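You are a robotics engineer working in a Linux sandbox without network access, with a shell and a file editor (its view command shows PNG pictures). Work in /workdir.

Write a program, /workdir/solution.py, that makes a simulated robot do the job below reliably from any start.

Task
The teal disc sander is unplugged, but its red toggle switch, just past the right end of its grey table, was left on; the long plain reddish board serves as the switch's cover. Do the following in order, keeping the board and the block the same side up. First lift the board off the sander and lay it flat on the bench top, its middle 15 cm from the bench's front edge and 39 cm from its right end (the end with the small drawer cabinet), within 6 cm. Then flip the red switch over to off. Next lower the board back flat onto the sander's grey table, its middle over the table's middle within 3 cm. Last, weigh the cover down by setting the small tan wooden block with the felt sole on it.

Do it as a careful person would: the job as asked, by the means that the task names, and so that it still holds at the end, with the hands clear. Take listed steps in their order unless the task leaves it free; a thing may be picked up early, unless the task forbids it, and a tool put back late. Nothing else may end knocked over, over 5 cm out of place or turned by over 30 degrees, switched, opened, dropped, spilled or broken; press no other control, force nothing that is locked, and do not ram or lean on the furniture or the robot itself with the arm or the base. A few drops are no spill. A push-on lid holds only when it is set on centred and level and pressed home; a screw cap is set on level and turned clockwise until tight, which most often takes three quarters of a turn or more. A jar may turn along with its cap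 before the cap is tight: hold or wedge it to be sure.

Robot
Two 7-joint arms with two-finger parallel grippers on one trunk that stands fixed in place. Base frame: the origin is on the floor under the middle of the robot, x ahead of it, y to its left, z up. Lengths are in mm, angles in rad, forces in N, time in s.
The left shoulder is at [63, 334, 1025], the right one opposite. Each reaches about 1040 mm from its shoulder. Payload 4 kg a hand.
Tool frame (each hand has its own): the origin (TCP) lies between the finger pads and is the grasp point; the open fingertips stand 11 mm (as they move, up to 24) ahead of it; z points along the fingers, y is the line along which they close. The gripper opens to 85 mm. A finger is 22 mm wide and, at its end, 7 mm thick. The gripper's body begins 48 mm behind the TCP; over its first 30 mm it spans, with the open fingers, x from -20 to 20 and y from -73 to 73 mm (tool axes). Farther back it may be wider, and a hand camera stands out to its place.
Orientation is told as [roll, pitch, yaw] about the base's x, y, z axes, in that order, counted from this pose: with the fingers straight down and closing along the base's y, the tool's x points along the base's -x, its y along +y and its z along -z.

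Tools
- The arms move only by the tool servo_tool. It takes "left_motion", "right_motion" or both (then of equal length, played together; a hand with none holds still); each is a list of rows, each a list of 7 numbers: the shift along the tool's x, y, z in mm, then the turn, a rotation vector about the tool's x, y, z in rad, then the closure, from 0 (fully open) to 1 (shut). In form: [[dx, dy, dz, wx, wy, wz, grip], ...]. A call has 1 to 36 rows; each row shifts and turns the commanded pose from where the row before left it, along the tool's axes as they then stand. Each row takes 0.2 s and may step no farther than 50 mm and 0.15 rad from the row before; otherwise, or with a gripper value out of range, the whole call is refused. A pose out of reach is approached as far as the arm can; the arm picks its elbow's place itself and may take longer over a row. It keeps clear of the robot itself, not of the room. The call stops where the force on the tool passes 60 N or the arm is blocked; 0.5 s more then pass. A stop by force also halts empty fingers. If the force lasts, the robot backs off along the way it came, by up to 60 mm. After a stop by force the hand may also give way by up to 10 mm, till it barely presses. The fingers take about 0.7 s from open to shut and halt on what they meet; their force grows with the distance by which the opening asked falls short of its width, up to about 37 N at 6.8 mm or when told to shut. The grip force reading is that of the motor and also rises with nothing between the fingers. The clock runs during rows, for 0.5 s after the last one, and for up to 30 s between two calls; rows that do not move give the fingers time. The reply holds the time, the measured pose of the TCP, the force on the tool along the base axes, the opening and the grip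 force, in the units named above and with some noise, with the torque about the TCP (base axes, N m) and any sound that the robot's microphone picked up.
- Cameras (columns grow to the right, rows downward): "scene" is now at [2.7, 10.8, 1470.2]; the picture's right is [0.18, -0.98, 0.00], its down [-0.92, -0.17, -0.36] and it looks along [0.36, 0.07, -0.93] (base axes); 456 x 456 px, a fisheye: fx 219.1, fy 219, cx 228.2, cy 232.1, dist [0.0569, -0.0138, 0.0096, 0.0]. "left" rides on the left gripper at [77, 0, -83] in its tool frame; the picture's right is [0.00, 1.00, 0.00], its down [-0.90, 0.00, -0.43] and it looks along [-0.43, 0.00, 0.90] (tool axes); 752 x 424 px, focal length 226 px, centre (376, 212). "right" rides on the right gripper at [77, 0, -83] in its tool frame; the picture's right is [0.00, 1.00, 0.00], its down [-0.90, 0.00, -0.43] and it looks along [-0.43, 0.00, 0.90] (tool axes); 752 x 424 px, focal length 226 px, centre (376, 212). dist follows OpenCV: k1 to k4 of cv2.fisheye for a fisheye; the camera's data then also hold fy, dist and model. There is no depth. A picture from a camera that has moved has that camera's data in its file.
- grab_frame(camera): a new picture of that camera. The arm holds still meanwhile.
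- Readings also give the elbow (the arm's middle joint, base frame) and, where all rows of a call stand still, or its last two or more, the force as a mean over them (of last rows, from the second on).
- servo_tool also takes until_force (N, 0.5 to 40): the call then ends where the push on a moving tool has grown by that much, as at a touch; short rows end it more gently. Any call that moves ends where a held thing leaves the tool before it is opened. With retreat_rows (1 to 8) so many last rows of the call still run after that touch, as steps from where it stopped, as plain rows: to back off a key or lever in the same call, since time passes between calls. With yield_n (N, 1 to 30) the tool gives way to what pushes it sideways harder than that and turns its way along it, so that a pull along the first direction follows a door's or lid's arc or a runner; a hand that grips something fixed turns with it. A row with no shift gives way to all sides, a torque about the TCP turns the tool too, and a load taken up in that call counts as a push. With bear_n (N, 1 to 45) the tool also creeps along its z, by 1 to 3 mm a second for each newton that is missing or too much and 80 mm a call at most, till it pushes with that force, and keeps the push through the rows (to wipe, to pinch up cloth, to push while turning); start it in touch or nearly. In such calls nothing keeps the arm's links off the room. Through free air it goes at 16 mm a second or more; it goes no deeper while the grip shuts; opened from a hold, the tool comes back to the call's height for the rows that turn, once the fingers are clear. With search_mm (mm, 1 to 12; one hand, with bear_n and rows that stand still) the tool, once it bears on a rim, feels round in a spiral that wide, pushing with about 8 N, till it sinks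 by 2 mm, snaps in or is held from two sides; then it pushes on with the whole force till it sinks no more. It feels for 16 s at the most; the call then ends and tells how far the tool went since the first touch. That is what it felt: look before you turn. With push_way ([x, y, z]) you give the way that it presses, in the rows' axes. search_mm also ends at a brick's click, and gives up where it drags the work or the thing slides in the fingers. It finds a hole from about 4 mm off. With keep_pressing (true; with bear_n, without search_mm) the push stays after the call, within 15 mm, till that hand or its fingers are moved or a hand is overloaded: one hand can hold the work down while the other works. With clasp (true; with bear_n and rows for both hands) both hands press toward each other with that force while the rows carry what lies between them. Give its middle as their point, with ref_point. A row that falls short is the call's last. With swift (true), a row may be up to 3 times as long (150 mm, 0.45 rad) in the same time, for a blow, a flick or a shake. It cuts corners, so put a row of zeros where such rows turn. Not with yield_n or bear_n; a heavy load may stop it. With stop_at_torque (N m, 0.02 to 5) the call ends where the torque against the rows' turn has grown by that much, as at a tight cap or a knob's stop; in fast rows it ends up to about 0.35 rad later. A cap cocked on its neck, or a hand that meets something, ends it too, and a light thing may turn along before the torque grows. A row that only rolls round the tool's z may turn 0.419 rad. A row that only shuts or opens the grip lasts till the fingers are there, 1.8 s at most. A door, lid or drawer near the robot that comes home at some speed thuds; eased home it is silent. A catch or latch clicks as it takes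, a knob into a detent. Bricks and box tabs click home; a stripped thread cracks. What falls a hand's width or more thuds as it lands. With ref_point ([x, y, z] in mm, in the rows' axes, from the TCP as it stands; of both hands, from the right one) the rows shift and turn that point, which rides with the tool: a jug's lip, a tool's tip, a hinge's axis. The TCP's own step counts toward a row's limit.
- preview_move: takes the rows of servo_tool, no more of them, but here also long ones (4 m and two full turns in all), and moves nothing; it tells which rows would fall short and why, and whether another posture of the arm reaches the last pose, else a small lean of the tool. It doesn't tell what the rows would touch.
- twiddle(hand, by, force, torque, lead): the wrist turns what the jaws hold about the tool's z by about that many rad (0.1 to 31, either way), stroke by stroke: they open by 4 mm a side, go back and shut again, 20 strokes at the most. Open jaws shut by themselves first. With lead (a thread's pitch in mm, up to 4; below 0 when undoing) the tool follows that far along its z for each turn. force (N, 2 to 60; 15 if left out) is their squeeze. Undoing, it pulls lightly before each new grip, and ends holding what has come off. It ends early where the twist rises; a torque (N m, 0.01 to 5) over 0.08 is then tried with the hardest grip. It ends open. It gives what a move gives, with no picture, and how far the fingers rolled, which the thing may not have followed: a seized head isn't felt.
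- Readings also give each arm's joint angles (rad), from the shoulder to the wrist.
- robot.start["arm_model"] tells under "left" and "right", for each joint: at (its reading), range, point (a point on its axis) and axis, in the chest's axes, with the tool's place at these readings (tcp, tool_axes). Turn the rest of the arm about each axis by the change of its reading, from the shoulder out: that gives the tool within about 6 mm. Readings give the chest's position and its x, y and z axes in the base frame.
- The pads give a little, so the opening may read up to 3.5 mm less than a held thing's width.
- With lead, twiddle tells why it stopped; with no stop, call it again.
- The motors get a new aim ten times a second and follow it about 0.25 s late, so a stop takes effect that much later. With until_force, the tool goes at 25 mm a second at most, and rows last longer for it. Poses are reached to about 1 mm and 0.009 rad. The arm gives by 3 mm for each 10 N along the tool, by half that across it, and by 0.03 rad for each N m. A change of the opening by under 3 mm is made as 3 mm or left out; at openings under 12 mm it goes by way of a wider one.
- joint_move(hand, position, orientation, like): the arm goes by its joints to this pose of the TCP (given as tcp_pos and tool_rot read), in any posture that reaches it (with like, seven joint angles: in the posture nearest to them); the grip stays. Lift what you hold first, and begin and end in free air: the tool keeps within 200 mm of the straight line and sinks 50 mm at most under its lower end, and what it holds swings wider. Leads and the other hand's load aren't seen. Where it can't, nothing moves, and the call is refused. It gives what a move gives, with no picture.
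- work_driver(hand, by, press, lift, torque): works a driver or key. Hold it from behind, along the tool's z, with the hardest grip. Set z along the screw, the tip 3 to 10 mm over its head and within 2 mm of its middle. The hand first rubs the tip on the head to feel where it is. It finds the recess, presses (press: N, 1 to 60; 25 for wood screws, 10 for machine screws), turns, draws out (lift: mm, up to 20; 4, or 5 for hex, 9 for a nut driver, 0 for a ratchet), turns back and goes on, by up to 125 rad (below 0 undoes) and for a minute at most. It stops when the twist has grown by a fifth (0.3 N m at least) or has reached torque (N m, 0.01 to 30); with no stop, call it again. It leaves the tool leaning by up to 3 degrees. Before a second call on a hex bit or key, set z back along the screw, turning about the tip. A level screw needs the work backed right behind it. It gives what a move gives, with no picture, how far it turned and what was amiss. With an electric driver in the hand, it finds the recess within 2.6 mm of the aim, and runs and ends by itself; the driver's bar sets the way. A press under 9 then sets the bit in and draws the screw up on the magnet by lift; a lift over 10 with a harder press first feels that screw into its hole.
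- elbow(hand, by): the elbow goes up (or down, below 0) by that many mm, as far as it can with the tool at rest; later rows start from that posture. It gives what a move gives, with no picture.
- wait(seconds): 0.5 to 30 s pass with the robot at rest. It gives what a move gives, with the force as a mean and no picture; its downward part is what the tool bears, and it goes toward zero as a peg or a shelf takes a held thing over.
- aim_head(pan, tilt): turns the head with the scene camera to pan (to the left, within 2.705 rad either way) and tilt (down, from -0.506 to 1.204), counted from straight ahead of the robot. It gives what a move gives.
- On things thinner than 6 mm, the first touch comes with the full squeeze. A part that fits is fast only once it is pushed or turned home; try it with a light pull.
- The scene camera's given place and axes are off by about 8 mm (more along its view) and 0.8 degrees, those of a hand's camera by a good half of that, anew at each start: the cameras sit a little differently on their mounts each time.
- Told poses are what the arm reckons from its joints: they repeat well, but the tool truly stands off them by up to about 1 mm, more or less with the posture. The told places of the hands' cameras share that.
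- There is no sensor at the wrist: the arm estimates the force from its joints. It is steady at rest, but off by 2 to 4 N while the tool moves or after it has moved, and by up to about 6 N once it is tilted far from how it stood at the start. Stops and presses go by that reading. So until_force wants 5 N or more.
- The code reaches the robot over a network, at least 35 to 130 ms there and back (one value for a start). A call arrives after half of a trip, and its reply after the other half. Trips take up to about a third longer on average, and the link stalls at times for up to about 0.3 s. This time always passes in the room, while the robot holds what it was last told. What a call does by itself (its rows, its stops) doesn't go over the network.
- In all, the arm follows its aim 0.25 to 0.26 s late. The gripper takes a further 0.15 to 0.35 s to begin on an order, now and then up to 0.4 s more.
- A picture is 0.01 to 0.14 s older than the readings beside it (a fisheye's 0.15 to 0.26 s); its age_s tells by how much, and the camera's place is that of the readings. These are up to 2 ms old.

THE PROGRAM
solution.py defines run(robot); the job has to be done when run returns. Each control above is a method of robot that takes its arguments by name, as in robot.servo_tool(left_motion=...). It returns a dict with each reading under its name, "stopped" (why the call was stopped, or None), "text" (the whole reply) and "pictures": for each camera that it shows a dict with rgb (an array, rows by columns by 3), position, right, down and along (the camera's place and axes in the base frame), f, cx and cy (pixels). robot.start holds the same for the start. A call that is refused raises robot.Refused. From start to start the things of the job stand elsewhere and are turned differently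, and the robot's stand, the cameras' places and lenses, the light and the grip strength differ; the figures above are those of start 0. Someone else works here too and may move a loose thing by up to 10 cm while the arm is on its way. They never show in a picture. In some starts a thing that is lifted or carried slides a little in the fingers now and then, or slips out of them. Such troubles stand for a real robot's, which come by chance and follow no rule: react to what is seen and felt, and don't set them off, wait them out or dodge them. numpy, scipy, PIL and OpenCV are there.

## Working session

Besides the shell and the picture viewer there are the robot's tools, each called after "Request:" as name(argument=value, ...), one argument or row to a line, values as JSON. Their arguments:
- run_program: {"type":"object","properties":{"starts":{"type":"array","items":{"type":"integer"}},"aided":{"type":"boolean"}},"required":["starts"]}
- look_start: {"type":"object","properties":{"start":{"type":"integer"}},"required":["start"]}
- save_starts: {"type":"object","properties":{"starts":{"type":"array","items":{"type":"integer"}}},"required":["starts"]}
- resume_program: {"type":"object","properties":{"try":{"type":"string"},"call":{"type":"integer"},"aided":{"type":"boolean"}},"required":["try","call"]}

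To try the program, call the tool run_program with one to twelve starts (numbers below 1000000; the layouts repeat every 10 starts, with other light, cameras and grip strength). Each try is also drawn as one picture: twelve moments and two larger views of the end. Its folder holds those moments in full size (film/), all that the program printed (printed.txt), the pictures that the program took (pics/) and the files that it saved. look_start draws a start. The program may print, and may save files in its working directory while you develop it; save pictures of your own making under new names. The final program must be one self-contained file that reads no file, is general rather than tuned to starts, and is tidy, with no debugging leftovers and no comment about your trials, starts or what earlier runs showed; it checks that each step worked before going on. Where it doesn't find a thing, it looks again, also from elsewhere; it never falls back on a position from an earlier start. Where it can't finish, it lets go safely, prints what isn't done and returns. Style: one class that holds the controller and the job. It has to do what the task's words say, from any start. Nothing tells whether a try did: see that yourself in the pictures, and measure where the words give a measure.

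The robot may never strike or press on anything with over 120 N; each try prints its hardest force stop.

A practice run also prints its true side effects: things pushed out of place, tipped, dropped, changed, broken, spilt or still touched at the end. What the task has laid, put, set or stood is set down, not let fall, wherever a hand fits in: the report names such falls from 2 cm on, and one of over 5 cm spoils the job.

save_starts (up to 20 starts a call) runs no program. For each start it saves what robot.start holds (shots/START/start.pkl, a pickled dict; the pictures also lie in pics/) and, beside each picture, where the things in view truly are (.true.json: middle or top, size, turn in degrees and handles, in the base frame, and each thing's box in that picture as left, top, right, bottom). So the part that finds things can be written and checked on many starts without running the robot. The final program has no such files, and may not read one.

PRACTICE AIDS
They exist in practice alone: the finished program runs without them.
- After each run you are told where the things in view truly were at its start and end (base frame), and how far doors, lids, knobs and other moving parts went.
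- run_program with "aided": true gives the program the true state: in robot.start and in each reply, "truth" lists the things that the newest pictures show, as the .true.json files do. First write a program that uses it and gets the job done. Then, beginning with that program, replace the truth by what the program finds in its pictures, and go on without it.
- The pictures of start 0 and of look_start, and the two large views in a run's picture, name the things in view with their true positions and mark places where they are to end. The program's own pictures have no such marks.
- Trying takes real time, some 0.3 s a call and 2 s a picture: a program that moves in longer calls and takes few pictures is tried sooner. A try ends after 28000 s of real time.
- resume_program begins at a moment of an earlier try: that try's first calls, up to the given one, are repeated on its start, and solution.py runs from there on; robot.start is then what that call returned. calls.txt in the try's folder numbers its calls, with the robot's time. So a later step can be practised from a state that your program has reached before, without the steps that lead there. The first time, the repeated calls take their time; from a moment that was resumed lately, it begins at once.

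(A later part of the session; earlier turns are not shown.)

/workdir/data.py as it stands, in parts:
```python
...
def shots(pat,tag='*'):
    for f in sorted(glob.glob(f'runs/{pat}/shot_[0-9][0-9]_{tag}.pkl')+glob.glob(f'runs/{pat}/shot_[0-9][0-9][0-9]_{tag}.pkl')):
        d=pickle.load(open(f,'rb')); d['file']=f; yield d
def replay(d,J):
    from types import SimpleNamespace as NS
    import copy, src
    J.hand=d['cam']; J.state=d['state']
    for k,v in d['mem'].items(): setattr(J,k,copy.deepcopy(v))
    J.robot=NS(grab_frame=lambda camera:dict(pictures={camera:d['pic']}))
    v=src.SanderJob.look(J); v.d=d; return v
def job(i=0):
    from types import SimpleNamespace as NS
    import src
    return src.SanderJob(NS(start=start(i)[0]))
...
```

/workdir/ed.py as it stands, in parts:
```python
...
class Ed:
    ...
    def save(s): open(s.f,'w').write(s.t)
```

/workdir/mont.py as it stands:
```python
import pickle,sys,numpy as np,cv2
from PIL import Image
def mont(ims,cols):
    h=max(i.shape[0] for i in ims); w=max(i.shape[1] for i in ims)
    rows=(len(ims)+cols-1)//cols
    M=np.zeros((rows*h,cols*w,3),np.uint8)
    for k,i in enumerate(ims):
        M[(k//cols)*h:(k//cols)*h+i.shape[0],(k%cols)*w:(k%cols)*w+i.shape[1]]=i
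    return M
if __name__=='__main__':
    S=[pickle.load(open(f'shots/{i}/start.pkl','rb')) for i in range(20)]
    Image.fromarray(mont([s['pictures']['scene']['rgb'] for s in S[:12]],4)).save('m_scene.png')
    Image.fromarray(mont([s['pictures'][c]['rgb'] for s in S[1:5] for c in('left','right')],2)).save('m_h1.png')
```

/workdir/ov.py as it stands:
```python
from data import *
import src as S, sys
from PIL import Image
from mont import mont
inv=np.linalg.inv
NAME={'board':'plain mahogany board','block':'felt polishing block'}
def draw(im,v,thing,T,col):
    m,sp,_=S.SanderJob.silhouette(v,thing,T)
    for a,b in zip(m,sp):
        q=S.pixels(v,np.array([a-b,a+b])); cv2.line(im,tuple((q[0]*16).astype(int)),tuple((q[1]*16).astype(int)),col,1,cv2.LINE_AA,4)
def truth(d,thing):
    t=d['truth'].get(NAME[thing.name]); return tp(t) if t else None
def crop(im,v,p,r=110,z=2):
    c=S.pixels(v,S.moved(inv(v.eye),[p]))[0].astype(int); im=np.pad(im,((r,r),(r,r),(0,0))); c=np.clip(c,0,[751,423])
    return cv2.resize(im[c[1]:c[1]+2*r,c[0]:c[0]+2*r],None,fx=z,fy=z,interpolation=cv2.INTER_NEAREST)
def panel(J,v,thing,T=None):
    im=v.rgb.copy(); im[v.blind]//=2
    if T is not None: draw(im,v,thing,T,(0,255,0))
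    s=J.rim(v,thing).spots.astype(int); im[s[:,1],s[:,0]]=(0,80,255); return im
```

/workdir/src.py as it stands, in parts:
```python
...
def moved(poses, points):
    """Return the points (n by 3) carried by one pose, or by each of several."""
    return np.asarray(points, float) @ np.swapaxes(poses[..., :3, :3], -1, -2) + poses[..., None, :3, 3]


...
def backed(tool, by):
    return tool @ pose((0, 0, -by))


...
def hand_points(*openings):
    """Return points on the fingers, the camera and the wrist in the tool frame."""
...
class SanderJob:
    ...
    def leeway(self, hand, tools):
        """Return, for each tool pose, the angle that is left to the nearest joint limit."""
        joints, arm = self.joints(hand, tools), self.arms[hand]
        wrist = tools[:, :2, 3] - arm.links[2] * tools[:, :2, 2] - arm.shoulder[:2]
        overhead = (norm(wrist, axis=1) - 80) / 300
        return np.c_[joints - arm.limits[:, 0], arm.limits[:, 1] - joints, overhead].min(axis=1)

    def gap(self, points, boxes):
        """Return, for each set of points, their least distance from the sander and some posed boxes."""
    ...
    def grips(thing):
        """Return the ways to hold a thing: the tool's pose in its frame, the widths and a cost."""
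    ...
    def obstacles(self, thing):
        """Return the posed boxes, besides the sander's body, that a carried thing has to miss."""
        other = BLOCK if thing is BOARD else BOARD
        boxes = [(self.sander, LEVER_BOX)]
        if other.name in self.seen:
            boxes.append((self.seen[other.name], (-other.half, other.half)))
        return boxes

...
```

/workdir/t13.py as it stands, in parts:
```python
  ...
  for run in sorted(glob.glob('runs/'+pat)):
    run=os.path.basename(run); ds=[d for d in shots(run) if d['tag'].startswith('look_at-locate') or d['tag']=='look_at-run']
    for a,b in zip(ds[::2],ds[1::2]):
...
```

Request:
run_program(
  starts=[0,1,2,3,4,5,6,9],
  aided=true,
)

```text
start 0: the program ran to its end; ended at 262 s after 105 calls; force stops 0; side effects: none; picture: runs/011_start0/film.png
truly, at the start (base frame, mm): plain mahogany board middle [558.0, -53.0, 1016.0], turned 0.0 degrees; sander table top [590.0, -50.0, 1010.0], turned 0.0 degrees; felt polishing block middle [744.0, 300.0, 894.0], turned -60.0 degrees; wax tin middle [580.0, 204.0, 895.0], turned -90.0 degrees; sanding disc middle [654.0, -50.0, 1015.0], turned to 0.0 degrees (shut 0.0, open 360.0)
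truly, at the end (base frame, mm): plain mahogany board middle [558.0, -53.0, 1016.0], turned 0.0 degrees; sander switch middle [632.0, -172.0, 966.0], turned to 24.0 degrees (shut -24.0, open 24.0); sander table top [590.0, -50.0, 1010.0], turned 0.0 degrees; felt polishing block middle [559.0, -53.0, 1036.0], turned 22.0 degrees; sanding disc middle [654.0, -50.0, 1015.0], turned to 0.0 degrees (shut 0.0, open 360.0); wax tin middle [580.0, 204.0, 895.0], turned -90.0 degrees; oil pot middle [610.0, 444.0, 910.0], turned 0.0 degrees
truly, parts that move: sanding disc turns from 0 (shut) to 360 (open) degrees: 0 at the start, 0 to 0 on the way, 0 at the end; sander switch turns from -24 (shut) to 24 (open) degrees: 24 at the start, 24 to 24 on the way, 24 at the end; top second small parts cabinet drawer slides from 0 (shut) to 125 (open) mm: 0 at the start, 0 to 0 on the way, 0 at the end; right side bench drawer slides from 0 (shut) to 385 (open) mm: 0 at the start, 0 to 0 on the way, 0 at the end; top left small parts cabinet drawer slides from 0 (shut) to 125 (open) mm: 0 at the start, 0 to 0 on the way, 0 at the end; water sprayer trigger turns from 0 (shut) to 20 (open) degrees: -0 at the start, -0 to -0 on the way, -0 at the end; left side bench drawer slides from 0 (shut) to 385 (open) mm: 0 at the start, 0 to 0 on the way, 0 at the end
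The block is tipped: B (161.2,228.8,-97.5 y119.8 t90.0)
The recovery: True

start 1: the program ran to its end; ended at 669 s after 253 calls; force stops 0; side effects: none; picture: runs/011_start1/film.png
truly, at the start (base frame, mm): plain mahogany board middle [326.0, -544.0, 1016.0], turned -45.0 degrees; side bench top top [473.0, -571.0, 880.0], turned -135.0 degrees; sander table top [311.0, -523.0, 1010.0], turned -45.0 degrees; felt polishing block middle [656.0, -279.0, 894.0], turned 134.0 degrees; sanding disc middle [357.0, -569.0, 1015.0], turned to 0.0 degrees (shut 0.0, open 360.0); wax tin middle [489.0, -331.0, 895.0], turned -135.0 degrees; oil pot middle [680.0, -182.0, 910.0], turned -45.0 degrees
truly, at the end (base frame, mm): plain mahogany board middle [326.0, -544.0, 1016.0], turned -45.0 degrees; sander table top [311.0, -523.0, 1010.0], turned -45.0 degrees; felt polishing block middle [328.0, -545.0, 1036.0], turned 45.0 degrees; sanding disc middle [357.0, -569.0, 1015.0], turned to 0.0 degrees (shut 0.0, open 360.0); wax tin middle [489.0, -331.0, 895.0], turned -135.0 degrees
truly, parts that move: sanding disc turns from 0 (shut) to 360 (open) degrees: 0 at the start, 0 to 0 on the way, 0 at the end; right side bench drawer slides from 0 (shut) to 385 (open) mm: 0 at the start, 0 to 0 on the way, 0 at the end; water sprayer trigger turns from 0 (shut) to 20 (open) degrees: -0 at the start, -0 to -0 on the way, -0 at the end; left side bench drawer slides from 0 (shut) to 385 (open) mm: 0 at the start, 0 to 0 on the way, 0 at the end; sander switch turns from -24 (shut) to 24 (open) degrees: 24 at the start, 24 to 24 on the way, 24 at the end; middle left small parts cabinet drawer slides from 0 (shut) to 125 (open) mm: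 0 at the start, 0 to 0 on the way, 0 at the end; top left small parts cabinet drawer slides from 0 (shut) to 125 (open) mm: 0 at the start, 0 to 0 on the way, 0 at the end; top second small parts cabinet drawer slides from 0 (shut) to 125 (open) mm: 0 at the start, 0 to 0 on the way, 0 at the end
The block is tipped: U (162.0,372.7,-116.0 y179.4 t180.0)
Trying again: the block is not where it was
The recovery: True

start 2: the program ran to its end; ended at 566 s after 208 calls; force stops 0; side effects: none; picture: runs/011_start2/film.png
truly, at the start (base frame, mm): plain mahogany board middle [359.0, -495.0, 1016.0], turned -45.0 degrees; side bench top top [508.0, -536.0, 880.0], turned -135.0 degrees; sander table top [347.0, -488.0, 1010.0], turned -45.0 degrees; felt polishing block middle [462.0, -184.0, 894.0], turned -178.0 degrees; sanding disc middle [392.0, -533.0, 1015.0], turned to 0.0 degrees (shut 0.0, open 360.0); wax tin middle [531.0, -289.0, 895.0], turned -135.0 degrees; oil pot middle [722.0, -140.0, 910.0], turned -45.0 degrees
truly, at the end (base frame, mm): plain mahogany board middle [359.0, -495.0, 1016.0], turned -45.0 degrees; sander table top [347.0, -488.0, 1010.0], turned -45.0 degrees; felt polishing block middle [362.0, -497.0, 1036.0], turned 135.0 degrees; sanding disc middle [392.0, -533.0, 1015.0], turned to 0.0 degrees (shut 0.0, open 360.0); wax tin middle [531.0, -289.0, 895.0], turned -135.0 degrees
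truly, parts that move: sanding disc turns from 0 (shut) to 360 (open) degrees: 0 at the start, 0 to 0 on the way, 0 at the end; right side bench drawer slides from 0 (shut) to 385 (open) mm: 0 at the start, 0 to 0 on the way, 0 at the end; left side bench drawer slides from 0 (shut) to 385 (open) mm: 0 at the start, 0 to 0 on the way, 0 at the end; water sprayer trigger turns from 0 (shut) to 20 (open) degrees: -0 at the start, -0 to -0 on the way, -0 at the end; sander switch turns from -24 (shut) to 24 (open) degrees: 24 at the start, 24 to 24 on the way, 24 at the end; top left small parts cabinet drawer slides from 0 (shut) to 125 (open) mm: 0 at the start, 0 to 0 on the way, 0 at the end; middle left small parts cabinet drawer slides from 0 (shut) to 125 (open) mm: 0 at the start, 0 to 0 on the way, 0 at the end
The block is tipped: B (-99.6,370.8,-97.5 y-150.2 t90.0)
Trying again: the left arm was stopped: stopped in row 30 (left hand): the arm was blocked (hand on the other arm); the commanded 
Trying again: the left arm fell short of its goal
Trying again: the block is not in sight
The recovery: True

start 3: the program ran to its end; ended at 480 s after 151 calls; force stops 0; side effects: none; picture: runs/011_start3/film.png
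truly, at the start (base frame, mm): plain mahogany board middle [471.0, 331.0, 1016.0], turned 45.0 degrees; side bench top top [536.0, 508.0, 880.0], turned -45.0 degrees; sander table top [488.0, 346.0, 1010.0], turned 45.0 degrees; felt polishing block middle [193.0, 605.0, 894.0], turned -36.0 degrees; sanding disc middle [534.0, 392.0, 1015.0], turned to 0.0 degrees (shut 0.0, open 360.0); wax tin middle [308.0, 512.0, 895.0], turned -45.0 degrees
truly, at the end (base frame, mm): plain mahogany board middle [471.0, 331.0, 1016.0], turned 45.0 degrees; side bench top top [536.0, 508.0, 880.0], turned -45.0 degrees; sander switch middle [604.0, 290.0, 966.0], turned to 24.0 degrees (shut -24.0, open 24.0); sander table top [488.0, 346.0, 1010.0], turned 45.0 degrees; felt polishing block middle [472.0, 330.0, 1036.0], turned -68.0 degrees; sanding disc middle [534.0, 392.0, 1015.0], turned to 0.0 degrees (shut 0.0, open 360.0); wax tin middle [308.0, 512.0, 895.0], turned -45.0 degrees; disc sander cord middle [613.0, 667.0, 911.0]; oil pot middle [160.0, 677.0, 910.0], turned 51.0 degrees; disc sander plug middle [538.0, 750.0, 901.0], turned 45.0 degrees
truly, parts that move: sanding disc turns from 0 (shut) to 360 (open) degrees: 0 at the start, 0 to 0 on the way, 0 at the end; sander switch turns from -24 (shut) to 24 (open) degrees: 24 at the start, 24 to 24 on the way, 24 at the end; right side bench drawer slides from 0 (shut) to 385 (open) mm: 0 at the start, 0 to 0 on the way, 0 at the end; top left small parts cabinet drawer slides from 0 (shut) to 125 (open) mm: 0 at the start, 0 to 0 on the way, 0 at the end; middle left small parts cabinet drawer slides from 0 (shut) to 125 (open) mm: 0 at the start, 0 to 0 on the way, 0 at the end; top second small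 parts cabinet drawer slides from 0 (shut) to 125 (open) mm: 0 at the start, 0 to 0 on the way, 0 at the end; middle second small parts cabinet drawer slides from 0 (shut) to 125 (open) mm: 0 at the start, 0 to 0 on the way, 0 at the end; bottom left small parts cabinet drawer slides from 0 (shut) to 125 (open) mm: 0 at the start, 0 to 0 on the way, 0 at the end
Trying the right arm fell short of its goal
Trying the right arm fell short of its goal
Trying the right arm fell short of its goal
Trying the fingers met something on their way to the block
Trying there is no way to move the block
Trying there is no way to move the block
Trying there is no way to move the block
Trying there is no way to move the block
The block is tipped: U (-28.0,390.1,-116.0 y99.3 t0.0)
The recovery: True

start 4: the program ran to its end; ended at 455 s after 183 calls; force stops 0; side effects: felt pad doesn't lie flat; picture: runs/011_start4/film.png
truly, at the start (base frame, mm): plain mahogany board middle [660.0, -49.0, 1016.0], turned 0.0 degrees; side bench top top [788.0, 30.0, 880.0], turned -90.0 degrees; sander switch middle [682.0, -172.0, 966.0], turned to 24.0 degrees (shut -24.0, open 24.0); sander table top [640.0, -50.0, 1010.0], turned 0.0 degrees; felt polishing block middle [678.0, 368.0, 894.0], turned -175.0 degrees; wax tin middle [630.0, 225.0, 895.0], turned -90.0 degrees; sanding disc middle [704.0, -50.0, 1015.0], turned to 0.0 degrees (shut 0.0, open 360.0)
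truly, at the end (base frame, mm): plain mahogany board middle [660.0, -49.0, 1016.0], turned 0.0 degrees; side bench top top [788.0, 30.0, 880.0], turned -90.0 degrees; sander switch middle [682.0, -172.0, 966.0], turned to 24.0 degrees (shut -24.0, open 24.0); sander table top [640.0, -50.0, 1010.0], turned 0.0 degrees; felt polishing block middle [927.0, 79.0, 902.0], turned 83.0 degrees; disc sander plug middle [959.0, 199.0, 901.0], turned 3.0 degrees; sanding disc middle [704.0, -50.0, 1015.0], turned to 0.0 degrees (shut 0.0, open 360.0); wax tin middle [630.0, 225.0, 895.0], turned -90.0 degrees; disc sander cord middle [956.0, 88.0, 910.0]; oil bottle cap middle [850.0, 520.0, 1043.0], turned -90.0 degrees; oil bottle middle [850.0, 520.0, 964.0], turned -90.0 degrees; oil pot middle [660.0, 465.0, 910.0], turned 0.0 degrees; cross screwdriver middle [1057.0, 81.0, 1409.0], turned -34.0 degrees
truly, parts that move: sander switch turns from -24 (shut) to 24 (open) degrees: 24 at the start, 24 to 24 on the way, 24 at the end; sanding disc turns from 0 (shut) to 360 (open) degrees: 0 at the start, 0 to 0 on the way, 0 at the end; top second small parts cabinet drawer slides from 0 (shut) to 125 (open) mm: 0 at the start, 0 to 0 on the way, 0 at the end; right side bench drawer slides from 0 (shut) to 385 (open) mm: 0 at the start, 0 to 0 on the way, 0 at the end; top left small parts cabinet drawer slides from 0 (shut) to 125 (open) mm: 0 at the start, 0 to 0 on the way, 0 at the end; middle second small parts cabinet drawer slides from 0 (shut) to 125 (open) mm: 0 at the start, 0 to 0 on the way, 0 at the end; water sprayer trigger turns from 0 (shut) to 20 (open) degrees: -0 at the start, -0 to -0 on the way, -0 at the end; left side bench drawer slides from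 0 (shut) to 385 (open) mm: 0 at the start, 0 to 0 on the way, 0 at the end
The block is tipped: B (160.0,297.8,-97.5 y120.2 t90.0)
Trying again: the left arm was stopped: stopped in row 9 (left hand): the held thing left the tool; the commanded pose is now the 
Trying again: there is no way to move the block
Trying again: there is no way to move the block
Trying again: there is no way to move the block
Trying again: there is no way to move the block
Trying again: there is no way to move the block
Trying again: there is no way to move the block
Trying again: there is no way to move the block
Trying again: there is no way to move the block
Trying again: there is no way to move the block
Trying again: there is no way to move the block
Trying again: there is no way to move the block
The recovery: False

start 5: the program ran to its end; ended at 251 s after 96 calls; force stops 0; side effects: none; picture: runs/011_start5/film.png
truly, at the start (base frame, mm): plain mahogany board middle [596.0, -4.0, 1016.0], turned 0.0 degrees; sander switch middle [632.0, -122.0, 966.0], turned to 24.0 degrees (shut -24.0, open 24.0); sander table top [590.0, 0.0, 1010.0], turned 0.0 degrees; felt polishing block middle [705.0, 306.0, 894.0], turned 34.0 degrees; sanding disc middle [654.0, 0.0, 1015.0], turned to 0.0 degrees (shut 0.0, open 360.0); wax tin middle [580.0, 274.0, 895.0], turned -90.0 degrees
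truly, at the end (base frame, mm): plain mahogany board middle [596.0, -4.0, 1016.0], turned 0.0 degrees; side bench top top [738.0, 80.0, 880.0], turned -90.0 degrees; sander table top [590.0, 0.0, 1010.0], turned 0.0 degrees; felt polishing block middle [597.0, -2.0, 1036.0], turned 90.0 degrees; sanding disc middle [654.0, 0.0, 1015.0], turned to 0.0 degrees (shut 0.0, open 360.0); wax tin middle [580.0, 274.0, 895.0], turned -90.0 degrees; disc sander cord middle [905.0, 138.0, 911.0]; wood offcut middle [533.0, -526.0, 891.0], turned -122.0 degrees; wood offcut middle [520.0, -570.0, 891.0], turned -82.0 degrees; disc sander plug middle [911.0, 250.0, 901.0], turned 0.0 degrees
truly, parts that move: sander switch turns from -24 (shut) to 24 (open) degrees: 24 at the start, 24 to 24 on the way, 24 at the end; sanding disc turns from 0 (shut) to 360 (open) degrees: 0 at the start, 0 to 0 on the way, 0 at the end; top second small parts cabinet drawer slides from 0 (shut) to 125 (open) mm: 0 at the start, 0 to 0 on the way, 0 at the end; top third small parts cabinet drawer slides from 0 (shut) to 125 (open) mm: 0 at the start, 0 to 0 on the way, 0 at the end; top left small parts cabinet drawer slides from 0 (shut) to 125 (open) mm: 0 at the start, 0 to 0 on the way, 0 at the end; middle second small parts cabinet drawer slides from 0 (shut) to 125 (open) mm: 0 at the start, 0 to 0 on the way, 0 at the end; right side bench drawer slides from 0 (shut) to 385 (open) mm: 0 at the start, 0 to 0 on the way, 0 at the end; water sprayer trigger turns from 0 (shut) to 20 (open) degrees: -0 at the start, -0 to -0 on the way, -0 at the end
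The block is tipped: A (160.7,301.1,-107.5 y59.8 t90.0)
The recovery: True

start 6: the program ran to its end; ended at 369 s after 140 calls; force stops 0; side effects: none; picture: runs/011_start6/film.png
truly, at the start (base frame, mm): plain mahogany board middle [496.0, 349.0, 1016.0], turned 45.0 degrees; side bench top top [536.0, 508.0, 880.0], turned -45.0 degrees; sander table top [488.0, 346.0, 1010.0], turned 45.0 degrees; felt polishing block middle [384.0, 675.0, 894.0], turned -103.0 degrees; sanding disc middle [534.0, 392.0, 1015.0], turned to 0.0 degrees (shut 0.0, open 360.0); wax tin middle [289.0, 532.0, 895.0], turned -45.0 degrees
truly, at the end (base frame, mm): plain mahogany board middle [496.0, 349.0, 1016.0], turned 45.0 degrees; side bench top top [536.0, 508.0, 880.0], turned -45.0 degrees; sander switch middle [604.0, 290.0, 966.0], turned to 24.0 degrees (shut -24.0, open 24.0); sander table top [488.0, 346.0, 1010.0], turned 45.0 degrees; felt polishing block middle [498.0, 352.0, 1036.0], turned -135.0 degrees; sanding disc middle [534.0, 392.0, 1015.0], turned to 0.0 degrees (shut 0.0, open 360.0); wax tin middle [289.0, 532.0, 895.0], turned -45.0 degrees; disc sander cord middle [613.0, 667.0, 911.0]; disc sander plug middle [538.0, 750.0, 901.0], turned 45.0 degrees
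truly, parts that move: sanding disc turns from 0 (shut) to 360 (open) degrees: 0 at the start, 0 to 0 on the way, 0 at the end; sander switch turns from -24 (shut) to 24 (open) degrees: 24 at the start, 24 to 24 on the way, 24 at the end; right side bench drawer slides from 0 (shut) to 385 (open) mm: 0 at the start, 0 to 0 on the way, 0 at the end; top left small parts cabinet drawer slides from 0 (shut) to 125 (open) mm: 0 at the start, 0 to 0 on the way, 0 at the end; middle left small parts cabinet drawer slides from 0 (shut) to 125 (open) mm: 0 at the start, 0 to 0 on the way, 0 at the end; top second small parts cabinet drawer slides from 0 (shut) to 125 (open) mm: 0 at the start, 0 to 0 on the way, 0 at the end; middle second small parts cabinet drawer slides from 0 (shut) to 125 (open) mm: 0 at the start, 0 to 0 on the way, 0 at the end; bottom left small parts cabinet drawer slides from 0 (shut) to 125 (open) mm: 0 at the start, 0 to 0 on the way, 0 at the end
The block is tipped: B (160.0,372.5,-97.5 y89.7 t90.0)
Trying again: the block has moved
The recovery: True

start 9: the program ran to its end; ended at 476 s after 161 calls; force stops 0; side effects: none; picture: runs/011_start9/film.png
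truly, at the start (base frame, mm): plain mahogany board middle [668.0, -102.0, 1016.0], turned 0.0 degrees; sander switch middle [682.0, -222.0, 966.0], turned to 24.0 degrees (shut -24.0, open 24.0); sander table top [640.0, -100.0, 1010.0], turned 0.0 degrees; felt polishing block middle [725.0, 181.0, 894.0], turned 58.0 degrees; sanding disc middle [704.0, -100.0, 1015.0], turned to 0.0 degrees (shut 0.0, open 360.0); wax tin middle [630.0, 138.0, 895.0], turned -90.0 degrees
truly, at the end (base frame, mm): plain mahogany board middle [668.0, -102.0, 1016.0], turned 0.0 degrees; side bench top top [788.0, -20.0, 880.0], turned -90.0 degrees; sander switch middle [682.0, -222.0, 966.0], turned to 24.0 degrees (shut -24.0, open 24.0); sander table top [640.0, -100.0, 1010.0], turned 0.0 degrees; felt polishing block middle [715.0, 83.0, 894.0], turned 60.0 degrees; wax tin middle [630.0, 138.0, 895.0], turned -90.0 degrees; oil pot middle [660.0, 378.0, 910.0], turned 0.0 degrees; oil bottle cap middle [850.0, 470.0, 1043.0], turned -90.0 degrees; mixing cup middle [660.0, 508.0, 910.0], turned 0.0 degrees; oil bottle middle [850.0, 470.0, 964.0], turned -90.0 degrees; sanding disc middle [704.0, -100.0, 1015.0], turned to 0.0 degrees (shut 0.0, open 360.0); water sprayer trigger middle [869.0, 558.0, 1060.0], turned to -0.0 degrees (shut 0.0, open 20.0); disc sander plug middle [961.0, 150.0, 901.0], turned 0.0 degrees
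truly, parts that move: sander switch turns from -24 (shut) to 24 (open) degrees: 24 at the start, 24 to 24 on the way, 24 at the end; sanding disc turns from 0 (shut) to 360 (open) degrees: 0 at the start, 0 to 0 on the way, 0 at the end; right side bench drawer slides from 0 (shut) to 385 (open) mm: 0 at the start, 0 to 0 on the way, 0 at the end; top left small parts cabinet drawer slides from 0 (shut) to 125 (open) mm: 0 at the start, 0 to 0 on the way, 0 at the end; water sprayer trigger turns from 0 (shut) to 20 (open) degrees: -0 at the start, -0 to -0 on the way, -0 at the end; left side bench drawer slides from 0 (shut) to 385 (open) mm: 0 at the start, 0 to 0 on the way, 0 at the end
Trying the block is not where it was
Trying there is no way to move the block
Trying there is no way to move the block
Trying there is no way to move the block
The block is tipped: B (79.3,184.1,-116.0 y59.9 t0.0)
Trying again: there is no way to move the block
Trying again: there is no way to move the block
Trying again: there is no way to move the block
Trying again: there is no way to move the block
Trying again: there is no way to move the block
Trying again: there is no way to move the block
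Trying again: there is no way to move the block
Trying again: there is no way to move the block
Trying again: there is no way to move the block
Trying again: there is no way to move the block
Trying again: there is no way to move the block
Trying again: there is no way to move the block
The recovery: False
```

```bash
cd /workdir; for s in 2 3; do echo == $s; grep -v "fit \|calib\|survey" runs/011_start$s/log.txt | head -32 | cut -c1-175; done; for s in 1 6; do echo == $s; grep -B5 -A2 "^Trying" runs/011_start$s/log.txt | cut -c1-150; done
```

```text
== 2
   62 #8 find board (15.7,5.1,6.0 y179.7 t0.0) 0.99 0.3s
   88 #10 find block (-130.8,296.9,-116.0 y47.2 t0.0) 0.99 0.5s
  104 #12 find block (-130.2,296.9,-116.0 y47.2 t0.0) 1.00 0.3s
  104 plan left c3.02 grip [-11.2   0.   11.2] cam [-0.71, 0.0, -0.71] stops 3 (-100.0,370.0,-97.5 y-150.0 t90.0) 0.7s
  138  #18 look_again block 0.66 [4.5 1.3 0. ] [ 0.   0.  -0.6]
  145   swing refused
  186 #20 find block (-99.6,370.8,-97.5 y-150.2 t90.0) 0.87 1.0s
The block is tipped: B (-99.6,370.8,-97.5 y-150.2 t90.0)
  210 #22 find block (-99.0,370.4,-97.5 y-150.2 t90.0) 0.87 1.0s
  210 plan left c6.13 grip [-13.7   0.    7.9] cam [0.5, -0.0, 0.87] stops 3 (15.7,5.1,26.0 y-0.3 t0.0) 0.5s
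  228  #24 look_again block and sole 0.80 [ 0.   0.2 -0.2] [ 2.4  0.  -0. ]
  234   swing refused
  241   servo stopped in row 30 (left hand): the arm was blocked (hand on the other arm); the  [] F [2.2, 0.9, -0.7] w 44.7 (-45.4,184.1,159.2 y-5
  241   go err 175.0 0.816 [1.56, 0.58, 0.58, 1.2, 0.34, 0.56, -0.0] [1.41, 0.73, 0.0, 0.9, 0.98, 0.65, -1.21]
Trying again: the left arm was stopped: stopped in row 30 (left hand): the arm was blocked (hand on the other arm); the commanded pose is now the measured one
  278 #26 find block (-100.1,371.7,-97.5 y-150.2 t90.0) 0.87 1.0s
  278 plan left c5.60 grip [-11.2   0.   11.2] cam [0.71, -0.0, 0.71] stops 3 (15.9,45.1,26.0 y-0.3 t0.0) 0.5s
  295  #27 look_again block and sole 0.67 [ 0.  -0.1 -0.6] [ 0.1  0.  -0. ]
  298  #28 look_again block and sole 0.55 [ 0.   0.  -0.6] [ 0.2 -0.   0. ]
  305   swing refused
  310   go err 69.2 0.415 [1.23, 0.67, -0.01, 0.77, 0.48, 0.84, -0.25] [1.31, 0.79, 0.0, 0.56, 0.45, 0.97, -0.65]
  310   swing refused
  314   go err 30.7 0.073 [1.1, 0.24, -0.04, 1.61, 1.16, 0.74, 1.35] [1.04, 0.24, 0.0, 1.6, 1.11, 0.59, 1.48]
Trying again: the left arm fell short of its goal
  365 #30 find block None  1.4s
  391 #32 find block (12.7,486.9,-122.6 y141.6 t65.3) 0.72 1.4s
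  405 #34 find block None  0.8s
  426 #36 find block None  1.4s
  456 #38 find block None  1.4s
  478 #40 find block None  1.4s
Trying again: the block is not in sight
  503 #42 find block (-133.0,350.1,-97.5 y-165.2 t90.0) 0.73 1.0s
== 3
   54 #8 find board (-23.1,1.7,6.0 y-0.1 t0.0) 0.99 0.3s
   84 #10 find block (-25.5,393.6,-116.0 y99.3 t0.0) 1.00 0.5s
   84 plan right c5.17 grip [ 0.  10.2  5.9] cam [-0.0, -0.5, 0.87] stops 3 (-100.0,230.0,-107.5 y-90.0 t90.0) 0.5s
  104   swing refused
  107   go err 282.8 0.397 [1.37, 0.64, 0.09, 0.87, 0.66, 0.82, -1.01] [1.64, 0.88, 0.0, 0.72, 1.15, 0.65, -1.45]
  108   servo stopped in row 2 (right hand): the arm was blocked (hand on the other arm); the  [] F [1.6, -0.9, -3.6] w 85.0 (-51.9,88.4,229.7 y-19
Trying the right arm fell short of its goal
  141 #16 find block (-26.0,393.3,-116.0 y99.2 t0.0) 1.00 0.5s
  141 plan right c5.51 grip [ 0.  10.2  5.9] cam [-0.0, -0.5, 0.87] stops 3 (-100.0,230.0,-107.5 y-90.0 t90.0) 0.6s
  147   swing refused
  155   go err 326.0 0.351 [1.0, 0.73, -0.68, 0.88, 1.41, 0.94, -1.23] [1.64, 0.88, 0.0, 0.72, 1.15, 0.65, -1.46]
Trying the right arm fell short of its goal
  188 #18 find block (-26.0,393.4,-116.0 y99.6 t0.0) 1.00 0.5s
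  188 plan right c7.13 grip [ 0.  10.2  5.9] cam [-0.0, -0.5, 0.87] stops 3 (-100.0,230.0,-107.5 y-90.0 t90.0) 0.5s
  195   swing refused
  203   go err 327.2 0.357 [1.0, 0.72, -0.66, 0.89, 1.41, 0.93, -1.23] [1.64, 0.87, 0.0, 0.73, 1.16, 0.64, -1.46]
Trying the right arm fell short of its goal
  236 #20 find block (-26.1,393.4,-116.0 y99.5 t0.0) 1.00 0.5s
  236 plan left c8.40 grip [-0.  -8.3  8.3] cam [-0.0, -0.71, -0.71] stops 3 (40.0,300.0,-107.5 y-30.0 t90.0) 0.5s
  247  #21 look_again block 0.94 [-1.5  3.7  0. ] [ 0.   0.  -0.9]
  249   servo stopped in row 4 (left hand): the force on the tool changed by as much as was as [] F [0.7, -1.3, -1.1] w 85.0 (-4.0,395.4,-90.3 y8.9
Trying the fingers met something on their way to the block
  276 #23 find block (-27.9,389.6,-116.0 y99.2 t0.0) 0.91 0.5s
  276 plan None
  276 plan None
Trying there is no way to move the block
  313 #25 find block (-27.7,389.9,-116.0 y99.0 t0.0) 0.92 0.5s
  313 plan None
  313 plan None
Trying there is no way to move the block
  350 #27 find block (-27.6,389.7,-116.0 y99.1 t0.0) 0.92 0.5s
  350 plan None
== 1
  315    fit tipped 0.85 (163.4,373.1,-116.0 y-179.4 t180.0)
  315 #28 find block (163.4,373.1,-116.0 y-179.4 t180.0) 0.00 1.0s
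  315 plan None
  315 plan right c11.57 grip [-0.  -8.3 -8.3] cam [0.0, 0.71, -0.71] stops 3 (120.0,320.0,-107.5 y-0.0 t90.0) 0.9s
  338  #29 look_again block and sole 0.08 [0.4 5.7 0. ] [0.  0.  0.2]
Trying again: the block is not where it was
  354    fit flat 0.44 (-14.2,239.5,-116.0 y46.6 t0.0)
  354    fit tipped 0.92 (215.1,389.9,-116.0 y177.4 t180.0)
== 6
  225    fit tipped 0.99 (160.2,372.1,-97.5 y89.7 t90.0)
  225 #22 find block (160.2,372.1,-97.5 y89.7 t90.0) 0.82 1.1s
  225 plan left c2.51 grip [-11.2   0.   11.2] cam [0.71, -0.0, 0.71] stops 3 (8.9,-2.9,26.0 y-0.2 t0.0) 0.4s
  236  #23 look_again block and sole 0.58 [0.  2.3 3.6] [ 7.5 -0.  -0. ]
  239  #24 look_again block and sole 0.48 [ 0.  -2.2 -1.2] [-9.7  0.   0. ]
Trying again: the block has moved
  264    fit flat 0.41 (168.7,374.1,-116.0 y-4.3 t0.0)
  264    fit tipped 0.54 (63.5,-76.8,-107.5 y92.2 t90.0)
```

```bash
cd /workdir; cat > t15.py <<'E'
from ov import *
import itertools
J=job(9); ds=[d for d in shots('011_start9') if d['tag'].startswith('look_at-locate')][-2:]
vs=[replay(d,J) for d in ds]; J.recent_views=vs; F=J.seen['block']; print((inv(J.sander)@F).round(2),(inv(J.sander)@J.seen['board'])[:3,3])
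for hand,g in itertools.product(S.SIDES,J.grips(S.BLOCK)):
    T=(F@g.pose)[None]
    if T[0,2,2]>-.4: continue
    lw=min(J.leeway(hand,S.backed(T,b))[0] for b in (0,35)); P=S.hand_points(g.width,g.opening)
    if lw>.05: print(hand,(inv(J.sander)@T[0])[:3,2].round(2),(inv(J.sander)@T[0])[:3,0].round(1),round(lw,2),[J.gap(S.moved(S.backed(T,b),P),J.obstacles(S.BLOCK)).round() for b in (0,35)],J.gap(S.moved(T,P),[]).round())
Image.fromarray(np.hstack([v.rgb for v in vs])).save('v.png')
E
python t15.py
```

```text
[[   0.5    -0.87    0.     79.54]
 [   0.87    0.5     0.    184.15]
 [   0.      0.      1.   -116.  ]
 [   0.      0.      0.      1.  ]] [30.14614598 -1.53300784  6.        ]
left [ 0.13  0.22 -0.97] [0.5 0.8 0.3] 0.11 [array([-21.]), array([-23.])] [15.]
left [ 0.25  0.43 -0.87] [0.4 0.7 0.5] 0.22 [array([-25.]), array([-28.])] [-8.]
left [ 0.35  0.61 -0.71] [0.4 0.6 0.7] 0.24 [array([-54.]), array([-47.])] [-54.]
left [ 0.43  0.75 -0.5 ] [0.3 0.4 0.9] 0.17 [array([-50.]), array([-53.])] [-50.]
left [ 0.43  0.75 -0.5 ] [-0.3 -0.4 -0.9] 0.17 [array([-309.]), array([-134.])] [-309.]
left [ 0.35  0.61 -0.71] [-0.4 -0.6 -0.7] 0.24 [array([-54.]), array([-54.])] [-54.]
left [ 0.25  0.43 -0.87] [-0.4 -0.7 -0.5] 0.22 [array([-52.]), array([-49.])] [-52.]
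left [ 0.13  0.22 -0.97] [-0.5 -0.8 -0.3] 0.11 [array([-34.]), array([-32.])] [-34.]
left [ 0.22 -0.13 -0.97] [ 0.8 -0.5  0.3] 0.8 [array([-28.]), array([-25.])] [18.]
left [ 0.43 -0.25 -0.87] [ 0.7 -0.4  0.5] 0.3 [array([-26.]), array([-22.])] [24.]
left [ 0.75 -0.43 -0.5 ] [ 0.4 -0.3  0.9] 0.13 [array([-16.]), array([-5.])] [30.]
left [ 0.75 -0.43 -0.5 ] [-0.4  0.3 -0.9] 0.33 [array([-329.]), array([-154.])] [-329.]
left [ 0.43 -0.25 -0.87] [-0.7  0.4 -0.5] 0.28 [array([-26.]), array([-22.])] [24.]
left [ 0.22 -0.13 -0.97] [-0.8  0.5 -0.3] 0.12 [array([-28.]), array([-25.])] [18.]
right [ 0.13  0.22 -0.97] [0.5 0.8 0.3] 0.08 [array([-21.]), array([-23.])] [15.]
right [ 0.25  0.43 -0.87] [0.4 0.7 0.5] 0.65 [array([-25.]), array([-28.])] [-8.]
right [ 0.35  0.61 -0.71] [0.4 0.6 0.7] 0.36 [array([-54.]), array([-47.])] [-54.]
right [ 0.43  0.75 -0.5 ] [0.3 0.4 0.9] 0.44 [array([-50.]), array([-53.])] [-50.]
right [ 0.43  0.75 -0.5 ] [-0.3 -0.4 -0.9] 0.44 [array([-309.]), array([-134.])] [-309.]
right [ 0.35  0.61 -0.71] [-0.4 -0.6 -0.7] 0.36 [array([-54.]), array([-54.])] [-54.]
right [ 0.25  0.43 -0.87] [-0.4 -0.7 -0.5] 0.65 [array([-52.]), array([-49.])] [-52.]
right [ 0.13  0.22 -0.97] [-0.5 -0.8 -0.3] 0.08 [array([-34.]), array([-32.])] [-34.]
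right [ 0.61 -0.35 -0.71] [ 0.6 -0.4  0.7] 0.38 [array([-26.]), array([-9.])] [29.]
right [ 0.75 -0.43 -0.5 ] [ 0.4 -0.3  0.9] 0.5 [array([-16.]), array([-5.])] [30.]
right [ 0.75 -0.43 -0.5 ] [-0.4  0.3 -0.9] 0.5 [array([-329.]), array([-154.])] [-329.]
right [ 0.61 -0.35 -0.71] [-0.6  0.4 -0.7] 0.38 [array([-26.]), array([-9.])] [17.]
```

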